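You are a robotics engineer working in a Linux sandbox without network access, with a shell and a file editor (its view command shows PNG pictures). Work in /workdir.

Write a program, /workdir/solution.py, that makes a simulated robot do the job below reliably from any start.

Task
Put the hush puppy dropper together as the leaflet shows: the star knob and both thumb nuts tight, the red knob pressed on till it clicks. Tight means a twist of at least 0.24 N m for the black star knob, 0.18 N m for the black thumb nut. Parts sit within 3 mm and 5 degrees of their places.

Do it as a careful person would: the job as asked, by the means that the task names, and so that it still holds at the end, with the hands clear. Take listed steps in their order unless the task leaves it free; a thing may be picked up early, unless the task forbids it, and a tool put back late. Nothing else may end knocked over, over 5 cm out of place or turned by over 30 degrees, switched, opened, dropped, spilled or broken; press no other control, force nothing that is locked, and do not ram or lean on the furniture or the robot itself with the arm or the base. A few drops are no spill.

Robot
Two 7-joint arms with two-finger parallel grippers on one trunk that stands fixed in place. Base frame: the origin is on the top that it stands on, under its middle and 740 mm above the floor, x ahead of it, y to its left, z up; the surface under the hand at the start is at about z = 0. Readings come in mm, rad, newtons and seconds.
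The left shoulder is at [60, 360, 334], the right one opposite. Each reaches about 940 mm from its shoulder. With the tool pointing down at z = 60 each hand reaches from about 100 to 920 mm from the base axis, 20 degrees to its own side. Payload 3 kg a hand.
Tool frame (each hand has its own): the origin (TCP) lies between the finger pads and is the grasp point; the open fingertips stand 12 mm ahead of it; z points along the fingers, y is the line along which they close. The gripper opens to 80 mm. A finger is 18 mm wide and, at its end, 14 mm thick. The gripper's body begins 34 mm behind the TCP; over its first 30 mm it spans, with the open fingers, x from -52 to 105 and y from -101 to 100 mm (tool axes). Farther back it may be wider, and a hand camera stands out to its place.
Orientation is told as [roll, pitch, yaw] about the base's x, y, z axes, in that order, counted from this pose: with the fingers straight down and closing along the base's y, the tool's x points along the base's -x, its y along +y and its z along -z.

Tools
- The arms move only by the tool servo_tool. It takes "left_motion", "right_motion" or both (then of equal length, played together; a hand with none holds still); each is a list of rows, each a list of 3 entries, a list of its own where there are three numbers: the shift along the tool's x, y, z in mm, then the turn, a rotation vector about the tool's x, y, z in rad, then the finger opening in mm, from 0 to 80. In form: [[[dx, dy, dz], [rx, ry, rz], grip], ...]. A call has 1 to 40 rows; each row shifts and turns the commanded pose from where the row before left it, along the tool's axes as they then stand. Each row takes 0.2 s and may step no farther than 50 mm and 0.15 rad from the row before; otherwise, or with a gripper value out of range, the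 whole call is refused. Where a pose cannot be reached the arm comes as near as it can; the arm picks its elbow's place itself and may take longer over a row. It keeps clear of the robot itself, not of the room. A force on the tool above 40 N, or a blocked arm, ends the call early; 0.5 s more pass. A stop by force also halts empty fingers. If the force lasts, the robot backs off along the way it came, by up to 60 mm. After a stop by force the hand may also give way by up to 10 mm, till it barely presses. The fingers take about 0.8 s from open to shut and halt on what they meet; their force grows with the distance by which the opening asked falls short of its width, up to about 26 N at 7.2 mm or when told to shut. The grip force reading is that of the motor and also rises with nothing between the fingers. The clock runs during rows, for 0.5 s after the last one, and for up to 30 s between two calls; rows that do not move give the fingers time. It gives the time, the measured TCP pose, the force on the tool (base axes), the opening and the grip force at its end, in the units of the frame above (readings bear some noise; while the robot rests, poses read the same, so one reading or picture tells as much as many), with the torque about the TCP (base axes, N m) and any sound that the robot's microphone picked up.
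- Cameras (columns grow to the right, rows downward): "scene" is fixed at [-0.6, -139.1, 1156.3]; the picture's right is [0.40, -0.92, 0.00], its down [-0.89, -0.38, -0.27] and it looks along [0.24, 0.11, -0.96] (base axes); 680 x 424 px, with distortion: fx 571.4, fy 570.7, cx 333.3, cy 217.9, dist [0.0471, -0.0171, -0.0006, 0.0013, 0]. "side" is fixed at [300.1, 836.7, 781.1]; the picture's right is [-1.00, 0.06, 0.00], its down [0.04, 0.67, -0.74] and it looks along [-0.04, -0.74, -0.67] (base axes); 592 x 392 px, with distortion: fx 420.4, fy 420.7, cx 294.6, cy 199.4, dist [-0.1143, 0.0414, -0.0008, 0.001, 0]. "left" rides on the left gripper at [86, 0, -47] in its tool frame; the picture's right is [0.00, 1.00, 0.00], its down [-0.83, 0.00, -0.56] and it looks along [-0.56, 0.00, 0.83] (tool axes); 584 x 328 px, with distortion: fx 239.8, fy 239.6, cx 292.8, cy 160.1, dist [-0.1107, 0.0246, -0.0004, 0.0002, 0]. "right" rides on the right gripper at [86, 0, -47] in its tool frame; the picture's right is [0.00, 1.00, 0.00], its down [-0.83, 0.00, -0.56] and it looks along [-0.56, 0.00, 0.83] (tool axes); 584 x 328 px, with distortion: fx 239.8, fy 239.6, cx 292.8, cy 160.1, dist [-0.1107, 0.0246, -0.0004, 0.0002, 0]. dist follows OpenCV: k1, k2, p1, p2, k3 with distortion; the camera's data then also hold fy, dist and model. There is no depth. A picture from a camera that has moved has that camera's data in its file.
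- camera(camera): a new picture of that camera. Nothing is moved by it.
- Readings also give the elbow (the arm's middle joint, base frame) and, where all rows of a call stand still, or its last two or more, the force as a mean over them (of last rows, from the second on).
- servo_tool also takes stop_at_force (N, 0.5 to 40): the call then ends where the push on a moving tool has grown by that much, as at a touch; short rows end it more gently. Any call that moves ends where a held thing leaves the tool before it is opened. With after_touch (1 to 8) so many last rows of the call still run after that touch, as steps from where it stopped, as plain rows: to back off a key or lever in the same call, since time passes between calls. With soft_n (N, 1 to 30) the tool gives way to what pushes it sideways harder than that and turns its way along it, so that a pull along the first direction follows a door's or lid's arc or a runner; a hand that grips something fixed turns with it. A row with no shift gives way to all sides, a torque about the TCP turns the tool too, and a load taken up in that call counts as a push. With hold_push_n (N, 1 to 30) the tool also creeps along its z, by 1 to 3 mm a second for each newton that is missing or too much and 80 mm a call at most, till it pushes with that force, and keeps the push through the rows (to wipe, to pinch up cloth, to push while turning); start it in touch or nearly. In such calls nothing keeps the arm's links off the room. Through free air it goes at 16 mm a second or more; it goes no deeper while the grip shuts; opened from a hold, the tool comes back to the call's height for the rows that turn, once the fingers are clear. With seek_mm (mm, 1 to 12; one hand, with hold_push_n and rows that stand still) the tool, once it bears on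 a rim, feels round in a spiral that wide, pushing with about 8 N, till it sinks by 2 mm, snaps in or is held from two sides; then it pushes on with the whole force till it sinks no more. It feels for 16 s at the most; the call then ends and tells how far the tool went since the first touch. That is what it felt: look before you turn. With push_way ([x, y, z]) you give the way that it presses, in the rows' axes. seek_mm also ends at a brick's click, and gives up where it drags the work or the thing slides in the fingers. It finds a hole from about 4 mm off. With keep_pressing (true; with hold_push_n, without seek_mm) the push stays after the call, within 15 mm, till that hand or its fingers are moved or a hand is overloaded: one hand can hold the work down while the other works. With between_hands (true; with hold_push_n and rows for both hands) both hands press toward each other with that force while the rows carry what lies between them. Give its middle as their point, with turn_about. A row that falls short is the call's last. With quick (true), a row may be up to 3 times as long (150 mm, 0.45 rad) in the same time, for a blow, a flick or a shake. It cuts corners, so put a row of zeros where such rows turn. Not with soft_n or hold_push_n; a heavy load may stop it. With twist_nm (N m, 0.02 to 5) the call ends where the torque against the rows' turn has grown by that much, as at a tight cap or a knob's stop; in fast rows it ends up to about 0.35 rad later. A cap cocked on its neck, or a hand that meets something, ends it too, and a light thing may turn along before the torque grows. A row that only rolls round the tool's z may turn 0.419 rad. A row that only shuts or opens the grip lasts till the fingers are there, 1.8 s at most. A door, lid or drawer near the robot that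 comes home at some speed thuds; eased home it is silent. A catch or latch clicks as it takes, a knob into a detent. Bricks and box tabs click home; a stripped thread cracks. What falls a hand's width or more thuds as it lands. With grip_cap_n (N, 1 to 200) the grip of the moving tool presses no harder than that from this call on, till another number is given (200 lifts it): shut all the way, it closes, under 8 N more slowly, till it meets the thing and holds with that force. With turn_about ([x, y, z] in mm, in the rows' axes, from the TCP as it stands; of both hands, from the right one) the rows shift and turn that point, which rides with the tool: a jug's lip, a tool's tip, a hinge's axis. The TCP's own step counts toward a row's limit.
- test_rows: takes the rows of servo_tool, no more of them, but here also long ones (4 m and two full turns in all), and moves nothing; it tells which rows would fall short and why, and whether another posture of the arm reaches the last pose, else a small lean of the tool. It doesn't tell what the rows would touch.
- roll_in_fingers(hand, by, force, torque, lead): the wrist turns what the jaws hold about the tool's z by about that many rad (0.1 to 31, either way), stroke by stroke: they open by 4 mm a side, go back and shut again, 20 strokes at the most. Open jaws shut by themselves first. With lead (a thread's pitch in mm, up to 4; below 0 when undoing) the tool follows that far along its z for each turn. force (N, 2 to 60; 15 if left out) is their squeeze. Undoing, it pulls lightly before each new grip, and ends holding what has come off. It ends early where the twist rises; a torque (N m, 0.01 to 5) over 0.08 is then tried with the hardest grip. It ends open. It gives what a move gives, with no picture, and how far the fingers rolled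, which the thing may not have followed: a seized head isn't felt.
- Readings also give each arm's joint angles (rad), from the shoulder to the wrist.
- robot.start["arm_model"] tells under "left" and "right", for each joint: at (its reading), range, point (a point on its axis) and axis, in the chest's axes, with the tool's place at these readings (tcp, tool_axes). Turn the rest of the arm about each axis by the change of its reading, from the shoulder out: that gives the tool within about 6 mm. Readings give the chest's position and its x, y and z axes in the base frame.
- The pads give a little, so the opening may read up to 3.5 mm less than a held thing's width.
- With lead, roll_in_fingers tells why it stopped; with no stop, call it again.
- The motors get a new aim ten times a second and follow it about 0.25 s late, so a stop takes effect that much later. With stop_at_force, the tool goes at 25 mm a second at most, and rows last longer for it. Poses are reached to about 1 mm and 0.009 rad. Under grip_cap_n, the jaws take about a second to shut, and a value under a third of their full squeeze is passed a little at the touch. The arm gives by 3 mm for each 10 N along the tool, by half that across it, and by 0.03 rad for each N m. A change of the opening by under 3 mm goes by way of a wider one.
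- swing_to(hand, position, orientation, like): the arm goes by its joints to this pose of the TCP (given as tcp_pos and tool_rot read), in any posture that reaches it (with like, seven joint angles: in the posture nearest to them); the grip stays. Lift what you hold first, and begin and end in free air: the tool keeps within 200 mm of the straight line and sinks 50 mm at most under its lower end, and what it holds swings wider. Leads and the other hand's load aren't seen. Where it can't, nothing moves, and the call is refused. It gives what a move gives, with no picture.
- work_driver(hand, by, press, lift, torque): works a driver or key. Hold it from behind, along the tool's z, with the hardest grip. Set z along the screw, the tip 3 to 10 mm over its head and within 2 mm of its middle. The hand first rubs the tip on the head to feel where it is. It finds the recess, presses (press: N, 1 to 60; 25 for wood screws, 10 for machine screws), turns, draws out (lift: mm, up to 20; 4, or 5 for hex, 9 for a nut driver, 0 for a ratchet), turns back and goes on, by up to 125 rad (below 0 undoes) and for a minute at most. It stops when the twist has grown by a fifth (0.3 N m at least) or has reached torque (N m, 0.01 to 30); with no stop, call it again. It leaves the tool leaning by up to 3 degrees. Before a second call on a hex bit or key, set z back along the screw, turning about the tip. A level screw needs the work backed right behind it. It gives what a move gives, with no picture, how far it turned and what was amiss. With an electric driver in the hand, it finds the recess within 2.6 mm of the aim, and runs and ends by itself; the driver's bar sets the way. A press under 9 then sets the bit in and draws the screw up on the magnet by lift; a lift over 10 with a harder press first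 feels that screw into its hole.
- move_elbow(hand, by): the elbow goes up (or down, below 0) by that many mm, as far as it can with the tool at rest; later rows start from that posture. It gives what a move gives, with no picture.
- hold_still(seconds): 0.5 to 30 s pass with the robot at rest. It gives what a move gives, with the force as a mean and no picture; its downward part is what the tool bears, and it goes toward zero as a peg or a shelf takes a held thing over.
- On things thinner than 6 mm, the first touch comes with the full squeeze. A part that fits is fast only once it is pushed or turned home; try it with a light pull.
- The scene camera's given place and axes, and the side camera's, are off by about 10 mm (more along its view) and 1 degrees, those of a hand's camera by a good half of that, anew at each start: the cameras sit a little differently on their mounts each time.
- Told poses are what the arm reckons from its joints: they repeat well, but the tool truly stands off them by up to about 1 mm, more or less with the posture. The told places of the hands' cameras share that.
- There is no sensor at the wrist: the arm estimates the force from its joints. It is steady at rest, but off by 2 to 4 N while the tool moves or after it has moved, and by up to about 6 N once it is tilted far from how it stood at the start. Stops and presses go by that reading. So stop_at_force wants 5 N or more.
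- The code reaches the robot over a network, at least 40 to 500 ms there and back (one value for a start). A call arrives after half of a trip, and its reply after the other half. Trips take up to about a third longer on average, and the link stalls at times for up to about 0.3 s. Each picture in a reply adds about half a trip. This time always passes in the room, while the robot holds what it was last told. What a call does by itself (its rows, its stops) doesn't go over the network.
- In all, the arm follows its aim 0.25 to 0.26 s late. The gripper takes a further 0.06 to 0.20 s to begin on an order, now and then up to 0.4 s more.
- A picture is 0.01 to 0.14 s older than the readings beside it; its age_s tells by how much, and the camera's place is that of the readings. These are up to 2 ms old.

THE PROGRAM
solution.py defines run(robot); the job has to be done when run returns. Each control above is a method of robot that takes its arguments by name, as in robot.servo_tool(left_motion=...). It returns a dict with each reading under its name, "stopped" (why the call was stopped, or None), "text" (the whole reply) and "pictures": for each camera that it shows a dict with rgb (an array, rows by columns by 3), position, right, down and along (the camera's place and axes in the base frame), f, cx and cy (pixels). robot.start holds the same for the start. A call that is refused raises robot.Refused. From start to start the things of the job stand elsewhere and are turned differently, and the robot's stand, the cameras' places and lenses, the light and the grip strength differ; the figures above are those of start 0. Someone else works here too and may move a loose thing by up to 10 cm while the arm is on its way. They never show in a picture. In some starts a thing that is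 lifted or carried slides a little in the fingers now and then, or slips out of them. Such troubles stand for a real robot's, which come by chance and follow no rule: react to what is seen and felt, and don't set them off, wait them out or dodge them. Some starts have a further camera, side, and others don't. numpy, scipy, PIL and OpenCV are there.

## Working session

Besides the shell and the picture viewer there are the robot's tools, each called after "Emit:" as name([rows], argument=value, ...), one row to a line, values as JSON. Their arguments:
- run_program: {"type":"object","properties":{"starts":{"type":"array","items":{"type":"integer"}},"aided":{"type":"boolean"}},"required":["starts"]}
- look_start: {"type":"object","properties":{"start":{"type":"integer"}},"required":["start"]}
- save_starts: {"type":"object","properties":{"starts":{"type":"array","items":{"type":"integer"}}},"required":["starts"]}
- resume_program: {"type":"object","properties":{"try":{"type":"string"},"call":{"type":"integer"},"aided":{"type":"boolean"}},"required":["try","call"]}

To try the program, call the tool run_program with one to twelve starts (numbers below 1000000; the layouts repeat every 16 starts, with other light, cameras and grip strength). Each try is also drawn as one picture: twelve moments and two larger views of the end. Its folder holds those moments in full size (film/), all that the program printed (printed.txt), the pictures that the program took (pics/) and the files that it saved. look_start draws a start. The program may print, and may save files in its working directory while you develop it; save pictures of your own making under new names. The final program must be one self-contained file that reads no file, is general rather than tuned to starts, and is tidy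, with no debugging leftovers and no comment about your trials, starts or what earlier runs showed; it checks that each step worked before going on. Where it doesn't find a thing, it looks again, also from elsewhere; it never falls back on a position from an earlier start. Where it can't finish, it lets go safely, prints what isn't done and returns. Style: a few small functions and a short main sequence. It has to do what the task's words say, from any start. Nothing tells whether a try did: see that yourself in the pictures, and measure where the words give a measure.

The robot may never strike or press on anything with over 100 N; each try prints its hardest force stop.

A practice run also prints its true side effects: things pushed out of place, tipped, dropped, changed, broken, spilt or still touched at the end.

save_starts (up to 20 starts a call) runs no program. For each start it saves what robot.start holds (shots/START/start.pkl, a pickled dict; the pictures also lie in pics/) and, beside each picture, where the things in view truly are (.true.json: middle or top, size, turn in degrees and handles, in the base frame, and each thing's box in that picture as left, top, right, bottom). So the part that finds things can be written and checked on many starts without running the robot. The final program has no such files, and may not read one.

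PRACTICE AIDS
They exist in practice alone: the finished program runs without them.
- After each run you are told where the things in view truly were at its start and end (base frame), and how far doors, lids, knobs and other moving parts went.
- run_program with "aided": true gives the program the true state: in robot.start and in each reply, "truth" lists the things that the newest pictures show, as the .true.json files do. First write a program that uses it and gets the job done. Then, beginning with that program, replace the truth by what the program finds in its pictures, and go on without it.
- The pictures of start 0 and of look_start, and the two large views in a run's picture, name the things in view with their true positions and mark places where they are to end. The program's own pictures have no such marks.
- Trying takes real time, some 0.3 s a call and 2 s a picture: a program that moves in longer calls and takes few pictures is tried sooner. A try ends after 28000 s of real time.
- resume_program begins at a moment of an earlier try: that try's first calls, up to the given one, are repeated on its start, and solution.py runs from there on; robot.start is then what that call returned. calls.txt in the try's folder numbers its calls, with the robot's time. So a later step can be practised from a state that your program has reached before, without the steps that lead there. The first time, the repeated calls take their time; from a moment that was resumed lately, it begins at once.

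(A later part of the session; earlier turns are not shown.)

```bash
cd /workdir && cat src/60_plan.py
```

```text
# ---------------------------------------------------------------- grasps

class Hold:
    """A way of gripping a kind of part.

    places lists (point, closing direction, cost) in the part's frame, depths how far the TCP may stay
    behind such a point. The fingers come with the opening and close to the width.
    """

    def __init__(self, kind, places, depths, width, opening):
        self.kind, self.places, self.depths = kind, places, depths
        self.width, self.opening = width, float(opening)

    @cached_property
    def grasps(self):
        """The tool poses in the part's frame, and their costs."""
        boxes, found = hand_boxes(self.width + 6, self.opening), []
        for (point, closing, cost), tilt, depth in product(self.places, angles(24) - np.pi, self.depths):
            along = X if closing[2] else -Z
            pose = frame(np.column_stack([np.cross(closing, along), closing, along]), point)
            pose = pose @ turn(tilt * Y) @ shift(-depth * Z)
            if (along[2] or abs(tilt) < 0.1) and hand_gaps(boxes, pose, SHAPES[self.kind].skin).min() > 0.1:
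                found.append((pose, cost + 2 * abs(tilt) + 0.15 * abs(depth - self.depths[0])))
        return [np.array(column) for column in zip(*found)]


def across(*heights):
    return [((0, 0, height), X, 0.4 * rank) for rank, height in enumerate(heights)]


def both_ways(places):
    return [(point, sign * closing, cost) for point, closing, cost in places for sign in (1, -1)]


def radial(radius, height, middle, turns):
    ways = [apply(turn((middle + angle) * Z), X) for angle in turns]
    return both_ways([(radius * way + height * Z, way, abs(angle)) for way, angle in zip(ways, turns)])


HOLDS = [
    Hold("cup", across(18), (0, 5), 55.6, 68),
    Hold("arm", both_ways([((0, y, 9), X, abs(y - 44) / 15) for y in (34, 44, 58, 72)]), (4.5, 7), 35.8, 48),
    Hold("arm", both_ways([((x, 0, 9), Y, 4) for x in (-39, 39)]), (4.5, 7), 19.6, 30),
    Hold("star knob", radial(0.6, 20, 0, [0]), (0, 5, 9), 33.3, 44),
    Hold("star knob", both_ways([((0, 0, 20), apply(turn(a * Z), X), 3) for a in (-0.21, 0.21)]), (0, 5, 9), 33.3, 44),
    Hold("nozzle", across(39), (9, 5, 0), 46, 57),
    Hold("nozzle", [((0, 0, 52), X, 3)], (4, 8), 30, 38),
    Hold("ring", radial(18.6, 2.5, 0, [0]), (11,), 8.7, 21),
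    Hold("hopper", radial(50.5, 68, np.pi / 2, (0, 0.35, -0.35, 0.7, -0.7, 0.95, -0.95)), (0, 5), 3, 22),
    Hold("plunger", across(104), (0, 4, 7), 12, 32),
    Hold("spring", across(27, 20), (5, 0, 9), 19.4, 31),
    Hold("spring", [((0, 0, 16.2), Z, 3)], (5, 9, 12, 14), 32.5, 43),
    Hold("bridge", [((x, 0, 5), Y, abs(x) / 20) for x in (0, 18, -18)], (8,), 24, 38),
    Hold("thumb nut", across(9), (5, 7, 9, 11), 27.6, 38),
    Hold("red knob", across(22.4), (0, 4), 32, 43),
]
SYMMETRY = {"arm": 1, "hopper": 2, "bridge": 2, "star knob": 5}
STAND_OFF = 80
PARKS = {"left": shift((290, 660, CEILING)) @ turn(0.9 * Z) @ DOWN, "right": shift((340, -385, CEILING)) @ DOWN}
Plan = namedtuple("Plan", "cost arm hold pose grasp direct")


def usual_hold(kind):
    return next(hold for hold in HOLDS if hold.kind == kind)


def spins(kind):
    """The turns about its own axis that leave a part as it was."""
    return turn(np.outer(angles(SYMMETRY.get(kind, 24)), Z))


@cache
def final_lean(kind, degrees):
    """The lean at which a part comes to rest when it is set down with about this one."""
    def height(angle):
        part = Part(kind, turn(np.radians(angle) * X))
        return part.centre[2] - part.skin[:, 2].min()

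    degrees = 5 * round(degrees / 5) + 5
    while (lower := min((degrees, degrees - 5, degrees + 5), key=height)) != degrees:
        degrees = lower
    return np.radians(abs(degrees))


# ---------------------------------------------------------------- planning

class Planner:
    """Chooses arms, grasps and ways through the room."""

    def __init__(self, arms, room):
        self.arms, self.room = arms, room
        self.parks = {arm: PARKS[arm.side] for arm in arms}

    def other(self, arm):
        return self.arms[arm is self.arms[0]]

    @cache
    def rest_of_robot(self, arm):
        """Spheres (middle, radius) for the trunk and the other arm when it is parked."""
        other = self.other(arm)
        parked = np.column_stack([other.spheres(other.postures(self.parks[other][None])[0])[0], SPHERE_RADII])
        posts = [(*other.points[0, :2], 330, 78), (-60, 0, 800, 25), (0, 0, 130, 22)]
        return np.vstack([parked, [(x, y, z, radius) for x, y, top, radius in posts for z in range(0, top, 60)]])

    def strain(self, arm, tools):
        """A cost for each tool pose from the arm's joint limits and the room that its links need."""
        joints, costs = arm.postures(tools)
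        spheres, robot = arm.spheres(joints), self.rest_of_robot(arm)
        spare = (cdist(spheres.reshape(-1, 3), robot[:, :3]) - robot[:, 3]).min(1).reshape(len(tools), -1)
        spare = (spare - SPHERE_RADII).min(1)
        gaps = cKDTree(self.room.skins()[::5]).query(spheres[:, :18], distance_upper_bound=200)[0].min(1)
        costs += gap_cost((gaps - 62) / 25) + gap_cost((arm.elbow_edge(joints) - RIGHT_WALL) / 25)
        return costs + 3 * np.exp(-spare / 20) + BLOCKED * (spare < -25)

    def effort(self, arm, hold, tools, without):
        """A cost for each tool pose of going there, gripping or letting go, and leaving again."""
        shape, tools = tools.shape[:-2], tools.reshape(-1, 4, 4)
        costs, back = np.where(lean(tools) > 1.4, 0.0, np.inf), tools @ shift(-STAND_OFF * Z)
        for poses, share, penalty in ((tools, 1, np.inf), (back, 0.3, np.inf), (shift(50 * Z) @ tools, 0.3, np.inf),
                                      (shift(50 * Z) @ back, 0.1, 3), (shift(100 * Z) @ back, 0.1, 3)):
            for measure in (lambda some: self.strain(arm, some),
                            lambda some: self.room.crowding(some, hold.width, hold.opening, without)):
                if (possible := costs < BLOCKED).any():
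                    more = measure(poses[possible])
                    costs[possible] += np.where(more < BLOCKED, share * more, penalty)
        return costs.reshape(shape)

    def seating(self, arm, hold, grasps, seat, without=None):
        """For each grasp: the cost of seating the part with it, and the part's best pose on the seat."""
        targets = seat @ spins(hold.kind)
        costs = np.full((len(grasps), len(targets)), np.inf)
        usable = lean(grasps) > (np.pi - 0.15 if hold.kind == "ring" else 1.4)
        costs[usable] = self.effort(arm, hold, targets @ grasps[usable, None], without)
        return costs.min(1), targets[costs.argmin(1)]

    def fitter(self, part, seat):
        """The least cost of seating a part that lies handy, and the arm that has it."""
        hold = usual_hold(part.kind)
        grasps, costs = (column[hold.grasps[1] < 1.9] for column in hold.grasps)
        return min(((min(20, *self.seating(arm, hold, grasps, seat, part)[0] + costs), arm) for arm in self.arms),
                   key=lambda option: option[0])

    def resting(self, arm, hold, grasps, part, fitter):
        """For each grasp: the cost of putting the part down for the fitting arm, and its best pose there."""
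        spots, targets, prices = self.room.free_spots(part.shape.radius + 22, part), [np.eye(4)], [np.inf]
        places = np.array([arm.points[0], fitter.points[0], part.centre, self.room.seated[0].pose[:3, 3]])
        to_arm, to_fitter, to_part, to_dropper = cdist(places[:, :2], spots[:, :2])
        awkward = ((to_arm - 470) / 300) ** 4 + ((to_fitter - 470) / 160) ** 4 + 2 * (to_part < 60) + to_part / 100
        awkward += 3 * np.exp(-(self.room.distance_to_tall(spots, part) / 90) ** 2) + 6 * np.exp(-(to_dropper / 130) ** 2)
        leans = np.unique(np.maximum(np.round(np.degrees(lean(part.pose)), -1) - (0, 45, 60, 75, 180), 0))
        for _ in range(min(4, len(spots))):
            spot, price = spots[awkward.argmin()], awkward.min()
            awkward[norm(spots - spot, axis=1) < 70] += 10
            for attitude in attitudes(leans, 12):
                resting = Part(part.kind, attitude)
                targets.append(shift(spot - (*resting.centre[:2], resting.skin[:, 2].min() - 0.5)) @ attitude)
                final = final_lean(part.kind, round(np.degrees(lean(attitude))))
                prices.append(price + 6 * np.sqrt(final) + 2 * abs(final - lean(attitude))
                              + 0.3 * norm(turn_vector(attitude @ inverse(part.pose))))
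        costs = self.effort(arm, hold, np.array(targets) @ grasps[:, None], part) + prices
        return costs.min(1), np.array(targets)[costs.argmin(1)]

    def short_hop(self, plan, part):
        """The tool poses of a short, low way that takes a part from where it lies to a level spot."""
        tool, spots = part.pose @ plan.grasp, self.room.free_spots(part.shape.radius + 10, part)
        offsets = spots - part.pose[:3, 3]
        offsets = offsets[np.argsort(norm(offsets, axis=1))[:200:5]]
        costs = self.effort(plan.arm, plan.hold, shift(offsets + Z) @ tool, part) + norm(offsets, axis=1) / 100
        ways = shift(np.linspace(0, offsets * (1, 1, 0), 6, axis=1) + 14 * Z)
        costs += self.room.crowding((ways @ tool).reshape(-1, 4, 4), 0, 70, part).reshape(len(ways), -1).max(1)
        best = costs.argmin()
        print("hop", offsets[best], costs[best])  # dev
        return [*(ways @ tool)[best, [0, -1]], shift(offsets[best] + 2 * Z) @ tool]

    def picks(self, arm, hold, grasps, part, avoid):
        """For each grasp: the cost of picking the part up with it, and the part's pose that goes with it."""
        poses = part.pose @ spins(part.kind)
        if part.kind in REVERSIBLE:
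            poses = np.concatenate([poses, poses @ turn(np.pi * X, part.shape.centre)])
        tools = poses @ grasps[:, None]
        costs = self.effort(arm, hold, tools, part) + 0.5 * (np.pi - lean(tools)) ** 2
        for failed in avoid:
            change = inverse(failed.pose @ failed.grasp) @ tools
            costs += 4 * (failed.arm is arm) * (norm(change[..., :3, 3], axis=-1) < 20) * (change.trace(0, 2, 3) > 3.8)
        return costs.min(1), poses[costs.argmin(1)]

    def access(self, part, *more_things):
        """The least cost of picking a part up, were these things in the room as well."""
        hold = usual_hold(part.kind)
        self.room.fixtures += more_things
        cost = min(self.picks(arm, hold, hold.grasps[0], part, [])[0].min() for arm in self.arms)
        self.room.fixtures = [thing for thing in self.room.fixtures if thing not in more_things]
        return cost

    def choose(self, part, seat, avoid):
        """The best plan for picking a part up: to seat it directly or else to put it down handier first."""
        least, fitter = self.fitter(part, seat)
        holds, plans = [hold for hold in HOLDS if hold.kind == part.kind], []
        for hold, limit in [(holds[0], 1.9), *product(holds, [np.inf])]:
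            grasps, costs = (column[hold.grasps[1] < limit] for column in hold.grasps)
            for arm in self.arms:
                picks, poses = self.picks(arm, hold, grasps, part, avoid)
                direct, staged = np.full((2, len(grasps)), np.inf)
                able = picks < BLOCKED
                direct[able] = (picks + costs)[able] + self.seating(arm, hold, grasps[able], seat, part)[0]
                if limit == np.inf and picks.min() + least + 3 < min([BLOCKED, *direct] + [plan.cost for plan in plans]):
                    few = np.argsort(picks + costs / 2)[:min(12, able.sum())]
                    staged[few] = (picks + costs / 2)[few] + self.resting(arm, hold, grasps[few], part, fitter)[0] + least + 3
                best = np.minimum(direct, staged).argmin()
                plans.append(Plan(min(direct[best], staged[best]), arm, hold, poses[best], grasps[best], direct[best] < staged[best]))
            if min(plan.cost for plan in plans) < least + 3:
                break
        plan = min(plans, key=lambda option: option.cost)
        print("choose", part.kind, plan.arm.side, "total %.1f" % plan.cost, "direct" if plan.direct else "STAGED", "fitter", fitter.side, "%.1f" % least, "tilt %.0f world %.0f" % (np.degrees(np.pi - lean(plan.grasp)), np.degrees(np.pi - lean(plan.pose @ plan.grasp))), plan.grasp[:3, 3].round())  # dev
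        return plan

    def way_cost(self, arm, ways):
        """A cost for each of several ways, which are rows of tool poses."""
        tools = ways.reshape(-1, 4, 4)
        costs = self.strain(arm, tools) + self.room.crowding(tools, 0, max(arm.width, arm.opening) + 10)
        if arm.load:
            tree = cKDTree(self.room.obstacles())
            costs += [gap_cost(tree.query(apply(tool, arm.load.skin[:300]), distance_upper_bound=30)[0].min() / 8 - 0.4)
                      for tool in tools]
        jumps = abs(np.diff(arm.postures(tools)[0].reshape(len(ways), -1, 7), axis=1)).max((1, 2))
        costs = costs.reshape(len(ways), -1)[:, 1:]
        return costs.mean(1) + 5 * (costs.max(1) > BLOCKED) + np.where(jumps > 1, np.inf, 0)

    def is_free(self, arm, goal):
        return self.way_cost(arm, between(arm.pose, goal, np.linspace(0, 1, 9))[None])[0] < 4 and arm.can_follow(goal)

    def overhead(self, arm, tools):
        """The tool poses, each raised until it is well above everything."""
        rises = np.minimum(np.maximum(self.room.headroom(tools, arm.load), 0), CEILING - tools[:, 2, 3])
        return shift(np.outer(rises, Z)) @ tools

    def way_up(self, arm, pose):
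        """A pose above everything that lies on a free straight line from this one."""
        options = []
        for reach, rightings in ((0, [0]), (90, [0, 0.5]), (160, [0.5, 1])):
            ends = [shift((*offset, reach)) @ pose @ turn(righting * np.cross(Z, -pose[2, :3]))
                    for offset in circle(reach, angles(8 if reach else 1)) for righting in rightings]
            tops = self.overhead(arm, np.array(ends))
            ways = np.array([between(pose, top, np.linspace(0, 1, 9)) for top in tops])
            options += zip(self.way_cost(arm, ways) + reach / 300, tops)
            cost, top = min(options, key=lambda option: option[0])
            if cost < 1.8:
                break
        return top

    def crossings(self, arm, goal):
        """Ways over everything to a pose. Each has three stretches; in the second only the wrist rolls."""
        ends, fractions, ways = arm.postures(np.array([arm.pose, goal]))[0], np.linspace(0, 1, 13), []
        low = min(arm.pose[2, 3], goal[2, 3])
        for (ahead, height), share in product(((0, low), (0, 300), (420, low)), (0.75, 0.5, 1, 0.25, 0)):
            joints = np.tile(ends[0] + share * (ends[1] - ends[0]), (len(fractions), 1))
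            joints[:, 6] = np.linspace(*ends[:, 6], len(fractions))
            roll = arm.chain(joints)[0]
            roll[:, 0, 3], roll[:, 2, 3] = max(roll[0, 0, 3], ahead), height
            way = np.vstack([between(arm.pose, roll[0], fractions), roll, between(roll[-1], goal, fractions)])
            slopes = cdist(way[:, :2, 3], way[:, :2, 3])
            way[1:-1, 2, 3] = (self.overhead(arm, way)[:, 2, 3] - slopes).max(1)[1:-1]
            ways.append(way)
        return np.array(ways)

    def cruise(self, arm, goal):
        """Crosses in rows, as long swings stray from their line; a swing rolls the wrist with the elbow still."""
        ways = self.crossings(arm, goal)
        costs = self.way_cost(arm, ways) + np.linspace(0, 0.6, len(ways))
        for index in np.argsort(costs):
            if costs[index] < costs.min() + 2 and arm.can_follow(*ways[index]):
                print("cruise", arm.side, index, "%.1f" % costs[index], ways[index][[0, 13, -1], :3, 3].round().tolist())  # dev
                there, roll, onward = np.split(ways[index], 3)
                arm.glide(*there[1:], step=45)
                try:
                    arm.swing(roll[-1])
                except Refusal:
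                    arm.glide(*roll)
                return arm.glide(*onward[1:], step=45)
        arm.swing(arm.pose)
        raise Setback(f"the {arm.side} arm finds no way")

    def park(self, arm):
        if norm(arm.pose - self.parks[arm]) > 10:
            self.travel(arm, self.parks[arm])

    def travel(self, arm, goal):
        """Takes a hand to a pose in free air: straight if that is short and free, else over everything."""
        if goal is not self.parks[arm]:
            self.park(self.other(arm))
        change = abs(arm.postures(goal[None])[0][0] - arm.reading("joint angles")).max()
        if not (change < 0.7 and self.is_free(arm, goal)):
            start, over = self.way_up(arm, arm.pose), self.way_up(arm, goal)
            arm.glide(start)
            self.cruise(arm, over)
        if norm(goal - arm.pose) > 3:
            arm.glide(goal)
```

```bash
cd /workdir && cat src/70_work.py
```

```text
# ---------------------------------------------------------------- the work

def view_pose(x, y, heading, slant, distance=390):
    """The tool pose from which the camera looks at a place on the table, slanted towards the heading."""
    pose = turn(heading * Z) @ turn((0.6 - slant) * Y) @ DOWN
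    return shift((x, y, 0) - apply(pose @ MOUNT, distance * Z)) @ pose


SURVEY = {
    "left": [(330, 480, 0, 0), (320, 560, 1.3, 0.35), (330, 250, 0.9, 0.3), (450, 150, -0.3, 0.5),
             (400, 480, -0.7, 0.3), (400, 400, -1.6, 0), (200, 100, -1, 0), (230, 150, -2.8, 0.6)],
    "right": [(330, -360, 0, 0), (320, -330, -1.2, 0.45), (450, -80, 0.3, 0.5), (420, -250, 1.6, 0),
              (200, 0, 1, 0), (280, 230, 1.6, 0.45), (230, -150, 2.8, 0.6)],
}

# A part goes to a place in the frame of the part that bears it. It enters the assembly at one height
# above that place and is let go at another, from which it falls, is screwed down or is pressed home.
Step = namedtuple("Step", "kind bearer place entry release")
STEPS = [
    Step("cup", "stand", (0, 0, 16), 5, 0),
    Step("arm", "stand", (0, 0, 88), 16, 0),
    Step("star knob", "stand", (0, 105, 104), 13, 8),
    Step("nozzle", "arm", (0, 0, -18), 34, 0),
    Step("ring", "nozzle", (0, 0, 42), 14, 15),
    Step("hopper", "arm", (0, 0, 29), 15, 0),
    Step("plunger", "hopper", (0, 0, -12), 75, 0),
    Step("spring", "plunger", (0, 0, 60), 68, 8),
    Step("bridge", "hopper", (0, 0, 80), 37, 0),
    Step("thumb nut", "hopper", (70, 0, 90), 13, 5),
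    Step("thumb nut", "hopper", (-70, 0, 90), 13, 5),
    Step("red knob", "plunger", (0, 0, 116), 12, 1),
]
# A thread's pitch, the hand's stroke on it, and a twist in N m that is safely above the one that counts as tight.
Thread = namedtuple("Thread", "pitch stroke twist")
THREADS = {"star knob": Thread(1.5, 1.2 * np.pi, 0.45), "thumb nut": Thread(1.0, 1.45 * np.pi, 0.35)}
TRIES = 8


class Workshop:
    """The robot at work."""

    def __init__(self, robot):
        readings = dict(robot.start)
        self.arms, self.room = [Arm(robot, side, readings) for side in ("left", "right")], Room()
        self.planner = Planner(self.arms, self.room)
        self.travel, self.random = self.planner.travel, np.random.default_rng(0)
        self.active, self.taken_at = None, None

    def tour(self, arm, poses):
        views = []
        for pose in poses:
            try:
                self.travel(arm, pose)
                views.append(arm.look())
            except Setback as setback:
                print(f"A view was left out: {setback}")
        return views

    def survey(self):
        """Looks over the whole table, from other places each time, and finds the parts that are still needed."""
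        room, views = self.room, []
        for arm in self.arms:
            scatter = np.multiply((25, 25, 0.2, 0.05), arm.mount is not MOUNT)
            seen = self.tour(arm, [view_pose(*self.random.normal(view, scatter)) for view in SURVEY[arm.side]])
            if arm.mount is MOUNT:
                arm.mount = calibrate(seen)
                print("mount", arm.side, arm.mount[:3, 3]); keep("mount", arm.side, arm.mount)  # dev
            views += [View(view.picture, view.tool, view.opening, arm.mount) for view in seen]
        self.follow_stand(views)
        earlier, room.loose = room.loose, []
        self.find_missing(views)
        for part in earlier:
            if self.lacking(part.kind) and not overlap(part, room.things()):
                room.loose.append(part)
        self.add_pegs()
        room.chart(views)

    def lacking(self, kind):
        needed = ["stand"] + [step.kind for step in STEPS]
        return needed.count(kind) - sum(part.kind == kind for part in self.room.things())

    def follow_stand(self, views):
        """Finds the assembly anew if it is no longer where it was."""
        seated = self.room.seated
        if seated and support(seated, views) < 0.3:
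            changes = [np.eye(4)] + [stand.pose @ inverse(seated[0].pose) for _, stand in find("stand", views, [])]
            best = max(changes, key=lambda change: support([part.moved(change) for part in seated], views))
            print("follow stand", support(seated, views), best[:3, 3])  # dev
            for part in seated:
                part.pose = best @ part.pose

    def find_missing(self, views):
        room = self.room
        for kind in LOOKS:
            for _ in range(self.lacking(kind)):
                for score, part in find(kind, views, room.loose + room.seated)[:1]:
                    print("found", kind, "%.2f" % score, versus(part))  # dev
                    if score > 0.72 * LOOKS[kind].sure:
                        (room.seated if kind == "stand" else room.loose).append(part)

    def add_pegs(self):
        """The yellow pegs hardly show on their board, so they are placed by the parts that sit on them."""
        origins = {part.kind: part.pose[:3, 3] for part in self.room.loose}
        if not self.room.fixtures and {"ring", "plunger"} <= set(origins):
            x, y, _ = origins["plunger"] - origins["ring"]
            if abs(np.hypot(x, y) - np.hypot(85, 80)) < 5:
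                heading = np.arctan2(y, x) - np.arctan2(80, 85)
                self.room.fixtures.append(Part("pegs", shift((*origins["ring"][:2], 8)) @ turn(heading * Z)))

    def next_step(self, kind):
        return [step for step in STEPS if step.kind == kind][sum(part.kind == kind for part in self.room.seated)]

    def bearer(self, step):
        return next((part for part in self.room.seated if part.kind == step.bearer), None)

    def seat(self, step, height=0):
        base = self.bearer(step).pose if self.bearer(step) else self.seat(self.next_step(step.bearer))
        return base @ shift(step.place + height * Z)

    def look_round(self, arm, spread):
        """Pictures from both sides of the hand's pose, and last from the pose itself."""
        home, views = arm.pose, []
        sideways = unit(home[:3, 1] * (1, 1, 0))
        for way in (sideways, -sideways, np.cross(sideways, Z), np.cross(Z, sideways)):
            goal = shift(spread * (way + 0.3 * Z)) @ home
            if len(views) < 2 and self.planner.is_free(arm, goal):
                arm.glide(goal)
                views.append(arm.look())
        arm.glide(home)
        return views + [arm.look()]

    def approach(self, step, avoid):
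        """Brings a hand close to a loose part and measures it there; gives the part and the plan for it."""
        for tolerance in (1.5, 2.5, 4, 6):
            if not any(part.kind == step.kind for part in self.room.loose):
                self.survey()
            part = next((part for part in self.room.loose if part.kind == step.kind), None)
            if part is None:
                raise Setback(f"the {step.kind} is not to be seen")
            plan = self.planner.choose(part, self.seat(step, step.release), avoid)
            if not plan.cost < BLOCKED:
                self.room.loose.remove(part)
                raise Setback(f"no hand can get at the {part.kind}")
            avoid.append(plan)
            plan.arm.opening = 80.0
            self.travel(plan.arm, plan.pose @ plan.grasp @ shift(-STAND_OFF * Z))
            views, others = self.look_round(plan.arm, 60), self.room.things(part)
            seen = settle(Part(part.kind, plan.pose), views, others, (10, 6, 4, 3, 2))
            print("seen", part.kind, "%.2f" % likeness(seen, views, others), seen.centre - part.centre, versus(seen)); keep("seen", seen.kind, seen.pose)  # dev
            if likeness(seen, views, others) < 0.65 * LOOKS[part.kind].sure:
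                self.room.loose.remove(part)
                self.find_missing(views)
            else:
                moved, part.pose = norm(seen.skin - Part(part.kind, plan.pose).skin, axis=1).max(), seen.pose
                if moved < (6 if plan.cost < 6 else tolerance):
                    return part, plan
            avoid.pop()
        raise Setback(f"the {step.kind} is not where it seemed to be")

    def take_hold(self, part, plan):
        arm, hold, tool = plan.arm, plan.hold, part.pose @ plan.grasp
        if not arm.can_follow(tool):
            raise Setback(f"the {part.kind} is out of reach")
        arm.hold, arm.opening = hold, hold.opening
        arm.glide(tool @ shift(-35 * Z), step=12)
        if arm.feel(tool @ shift(-8 * Z)) or arm.feel(tool) and norm(arm.pose - tool) > 4.5:
            raise Setback(f"the fingers met something on their way to the {part.kind}")
        print("at grasp", (inverse(tool) @ arm.pose)[:3, 3])  # dev
        arm.grip(0)
        print("gripped", arm.width, arm.reading("grasp_force"), arm.reading("ft_force"))  # dev
        if not arm.has_hold():
            raise Setback(f"the fingers missed the {part.kind}")
        arm.load = part.moved(shift(-(inverse(arm.pose) @ tool)[1, 3] * Y) @ inverse(arm.pose))
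        self.room.loose.remove(part)
        self.active, self.taken_at = arm, part.pose

    def let_go(self, arm):
        """Opens the fingers and backs off."""
        if arm.load:
            self.room.loose.insert(0, arm.load.moved(arm.pose))
        arm.load = None
        arm.grip(arm.hold.opening)
        arm.hold = None
        arm.glide(arm.pose @ shift(-np.clip(CEILING - arm.pose[2, 3], 0, STAND_OFF) * Z), step=12)
        arm.opening = 80.0

    def put_down(self, arm):
        """Sets the held part on a free spot from which it can be fitted."""
        part, step = arm.load.moved(arm.pose), self.next_step(arm.load.kind)
        _, fitter = self.planner.fitter(part, self.seat(step, step.release))
        [cost], [target] = self.planner.resting(arm, arm.hold, inverse(arm.load.pose)[None], part, fitter)
        print("put down", cost, target[:3, 3], np.degrees(lean(target)))  # dev
        if not cost < BLOCKED:
            target = self.taken_at
        self.travel(arm, shift(50 * Z) @ target @ inverse(arm.load.pose))
        self.measure_load(arm, arm.look())
        arm.glide(shift(20 * Z) @ target @ inverse(arm.load.pose), step=10)
        arm.feel(shift(-4 * Z) @ target @ inverse(arm.load.pose), 5)
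        self.let_go(arm)

    def free_hands(self):
        for arm in self.arms:
            if arm.load:
                self.put_down(arm)
            elif arm.hold:
                self.let_go(arm)

    @staticmethod
    def measure_load(arm, view):
        """Measures how the part sits in the fingers; the grasp's own figure is trusted unless it has slid."""
        views = [View(view.picture, np.eye(4), view.opening, arm.mount)]
        load = arm.load.moved(fit([arm.load], views, (5, 0.5, 5, 0.01, 0.2, 0.01), reaches=(14, 9, 6, 4, 3)))
        print("load loose", load.centre - arm.load.centre, np.degrees(turn_vector(load.pose @ inverse(arm.load.pose))), "%.2f -> %.2f" % (support([arm.load], views), support([load], views)), versus(load.moved(arm.pose)))  # dev
        if norm(load.skin - arm.load.skin, axis=1).max() < 2:
            load = arm.load.moved(fit([arm.load], views, (0.5, 0.3, 0.3, 0.005, 0.015, 0.005), reaches=(5, 3, 3)))
        keep("load", load.kind, arm.pose @ load.pose, arm.pose @ arm.load.pose)  # dev
        arm.load = load

    def adjust(self, parts, views, slack, reaches=(4, 3, 2)):
        """Corrects the poses of parts that move as one."""
        change = fit(parts, views, slack, [other for other in self.room.things() if other not in parts], reaches)
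        print("  adjust", parts[0].kind, len(parts), apply(change, parts[-1].centre) - parts[-1].centre, "%.2f" % support([p.moved(change) for p in parts], views, [other for other in self.room.things() if other not in parts]), versus(parts[0].moved(change)))  # dev
        for part in parts:
            part.pose = change @ part.pose

    def measure_assembly(self, step, views):
        """Measures the whole assembly, then the part that bears this step, as the parts have some play."""
        self.adjust(self.room.seated, views, (5, 5, 2, 1e-4, 1e-4, 0.05), (8, 5, 3, 2))
        self.follow_stand(views)
        slack = (2, 2, 0.3, 0.05, 0.05, 1e-4) if step.bearer == "plunger" else (0.7, 0.7, 0.2, 1e-4, 1e-4, 0.01)
        self.adjust([self.bearer(step)], views, slack)
        keep("assembly", [(p.kind, p.pose) for p in self.room.seated])  # dev

    def insert(self, arm, step):
        """Lowers the held part onto its place."""
        seat = self.seat(step, step.release)
        [cost], [target] = self.planner.seating(arm, arm.hold, inverse(arm.load.pose)[None], seat)
        if not cost < BLOCKED:
            raise Setback(f"the {step.kind} cannot be seated as it is held")

        def above(height):
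            return self.seat(step, height) @ inverse(seat) @ target @ inverse(arm.load.pose)

        def is_in():
            print("felt", (arm.pose - above(0))[:3, 3], arm.reading("ft_force"))  # dev
            return (arm.pose - above(step.release))[2, 3] < 4.5

        self.travel(arm, above(step.entry + 40))
        for _ in range(3):
            views = self.look_round(arm, 45)
            self.measure_load(arm, views[-1])
            self.measure_assembly(step, views)
            arm.glide(above(step.entry + 14), step=15)
            arm.glide(above(step.entry + 6), step=4)
            arm.feel(above(step.release - 3))
            if not is_in():
                arm.push(10, seek_mm=3)
            if is_in():
                return
            arm.glide(shift((above(step.entry + 40) - arm.pose)[2, 3] * Z) @ arm.pose, step=8)
        raise Setback(f"the {step.kind} does not go in")

    def inspect(self, arm, step, part, highest):
        """Looks whether a part sits on its place, and no more than so far above it."""
        views, others = self.look_round(arm, 50), self.room.things(part)
        self.measure_assembly(step, views)
        seats = self.seat(step) @ spins(part.kind)
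        guesses = [part, Part(part.kind, seats[norm(seats - part.pose, axis=(1, 2)).argmin()])]
        part.pose = max((settle(guess, views, others) for guess in guesses), key=lambda seen: likeness(seen, views, others)).pose
        x, y, z = part.centre - apply(seats[norm(seats - part.pose, axis=(1, 2)).argmin()], part.shape.centre)
        print("seated", part.kind, np.array([x, y, z]), "%.2f" % likeness(part, views, others), versus(part)); keep("seated", part.kind, part.pose)  # dev
        return (likeness(part, views, others) > 0.45 * LOOKS[part.kind].sure
                and np.hypot(x, y) < 4 and -4 < z < highest and lean(part.pose) < 0.17)

    def lift(self, part, plan):
        self.take_hold(part, plan)
        plan.arm.glide(shift(50 * Z) @ plan.arm.pose, step=10)
        self.measure_load(plan.arm, plan.arm.look())

    def make_room(self, step, avoid):
        """Moves a part away that this step's part would shut in; tells whether there was none."""
        coming = Part(step.kind, self.seat(step))
        for part in self.room.loose:
            near = part.kind != step.kind and norm((part.centre - coming.centre)[:2]) < 200
            if near and self.planner.access(part, coming) > self.planner.access(part) + 3:
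                print("make room", part.kind, part.centre)  # dev
                self.room.loose.sort(key=lambda other: other is not part)
                self.lift(*self.approach(self.next_step(part.kind), avoid))
                return False
        return True

    def place(self, step, avoid):
        """Takes the step's part one move nearer to its place; tells whether it is there."""
        part, plan = self.approach(step, avoid)
        arm = plan.arm
        if part.kind == "ring" and any(norm(part.centre - pegs.pose[:3, 3]) < 15 for pegs in self.room.fixtures):
            # The peg inside the ring leaves the fingers only its very edge, so it is first moved to a level spot.
            way = self.planner.short_hop(plan, part)
            self.take_hold(part, plan)
            avoid.pop()
            arm.glide(*way, step=10)
            self.let_go(arm)
            return False
        self.lift(part, plan)
        avoid.pop()
        if not plan.direct:
            return False
        self.insert(arm, step)
        self.let_go(arm)
        if not self.inspect(arm, step, self.room.loose[0], 3.5 + (step.kind != "ring") * step.release):
            raise Setback(f"the {step.kind} does not sit right")
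        self.room.seated.append(self.room.loose.pop(0))
        return True

    def tighten(self, step):
        """Screws the part that was placed last down, stroke by stroke, until it resists with the wanted twist."""
        arm, part, thread, hold = self.active, self.room.seated[-1], THREADS[step.kind], usual_hold(step.kind)
        grasp, seat = hold.grasps[0][hold.grasps[1].argmin()], self.seat(step)
        poses = shift(seat[:3, 3]) @ turn(turn_vector(part.pose) * Z) @ spins(part.kind)
        lowest, axis = poses[abs(arm.postures(poses @ grasp)[0][:, 6] - 1.3).argmin()] @ grasp, inverse(grasp)[:3, 3]
        height = np.clip((part.pose - seat)[2, 3], 0, step.release + 1)
        arm.opening = hold.opening
        self.travel(arm, shift((height + 30) * Z) @ lowest)
        arm.hold, snug = hold, False
        arm.feel(shift(height * Z) @ lowest)
        for _ in range(20):
            arm.grip(0)
            probe("shut", arm, part)  # dev
            if not arm.has_hold():
                raise Setback(f"the fingers missed the {part.kind}")
            start, lead = arm.pose, thread.pitch * (arm.pose[2, 3] > lowest[2, 3])
            if snug and arm.roll(1.0, lead, axis, 0.05, twist_nm=thread.twist):
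                probe("tight", arm, part); staircase(arm, part, grasp)  # dev
                self.let_go(arm)
                return self.inspect(arm, step, part, 2.5)
            snug = not snug and arm.roll(thread.stroke, lead, axis, twist_nm=0.25)
            probe(f"turn {bool(snug)}", arm, part)  # dev
            arm.grip(hold.opening)
            arm.roll(0.5 - (turn_vector(inverse(start) @ arm.pose)[2] + 0.5) % (2 * np.pi), 0, axis)
        raise Setback(f"the {part.kind} does not get tight")

    def press_home(self, step):
        """Presses the knob down with the shut fingers until it clicks."""
        arm, part = self.active, self.room.seated[-1]
        arm.grip(0)
        top = shift(self.seat(step, 50)[:3, 3] - arm.pose[:3, 3]) @ arm.pose @ turn(np.cross(Z, -arm.pose[2, :3]))
        arm.glide(shift(12 * Z) @ top, step=10)
        arm.feel(shift(-6 * Z) @ top)
        probe("touch", arm, part)  # dev
        heard = None
        for force in (10, 15, 20, 25, 30):
            if not heard:
                heard = arm.push(force, 8).get("heard")
                probe(f"press {force} {heard}", arm, part)  # dev
        for _ in range(4):
            if not heard:
                heard = arm.call("servo_tool", **{f"{arm.side}_motion": [[[0, 0, 0.5], [0, 0, 0], 0]] * 2}).get("heard")
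                probe(f"press more {heard}", arm, part)  # dev
        arm.glide(shift(50 * Z) @ top, step=10)
        arm.opening = 80.0
        return self.inspect(arm, step, part, 3)

    def persist(self, action, step, *more):
        """Repeats an action until it has worked."""
        for _ in range(TRIES):
            try:
                self.free_hands()
                if action(step, *more):
                    return
            except Setback as setback:
                print(f"Setback with the {step.kind}: {setback}")
        raise Setback(f"the {step.kind} could not be fitted")

    def find_stand(self, _step):
        if not self.room.seated:
            self.survey()
        return bool(self.room.seated)

    def assemble(self, step):
        self.persist(self.find_stand, step)
        if step.kind in ("arm", "hopper"):
            self.persist(self.make_room, step, [])
        self.persist(self.place, step, [])
        if step.kind in THREADS:
            self.persist(self.tighten, step)
        elif step.kind == "red knob":
            self.persist(self.press_home, step)

    def stand_clear(self):
        """Puts down what is still held and takes the hands away from the work."""
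        try:
            self.free_hands()
            for arm in self.arms:
                self.planner.park(arm)
        except Setback as setback:
            print(f"The hands are not parked: {setback}")


def run(robot):
    workshop, to_do = Workshop(robot), list(STEPS)
    try:
        while to_do:
            workshop.assemble(to_do[0])
            to_do.pop(0)
        print("The dropper is assembled.")
    except Setback as setback:
        print(f"Stopped, as {setback}. Not done: {', '.join(step.kind for step in to_do)}.")
    workshop.stand_clear()
```

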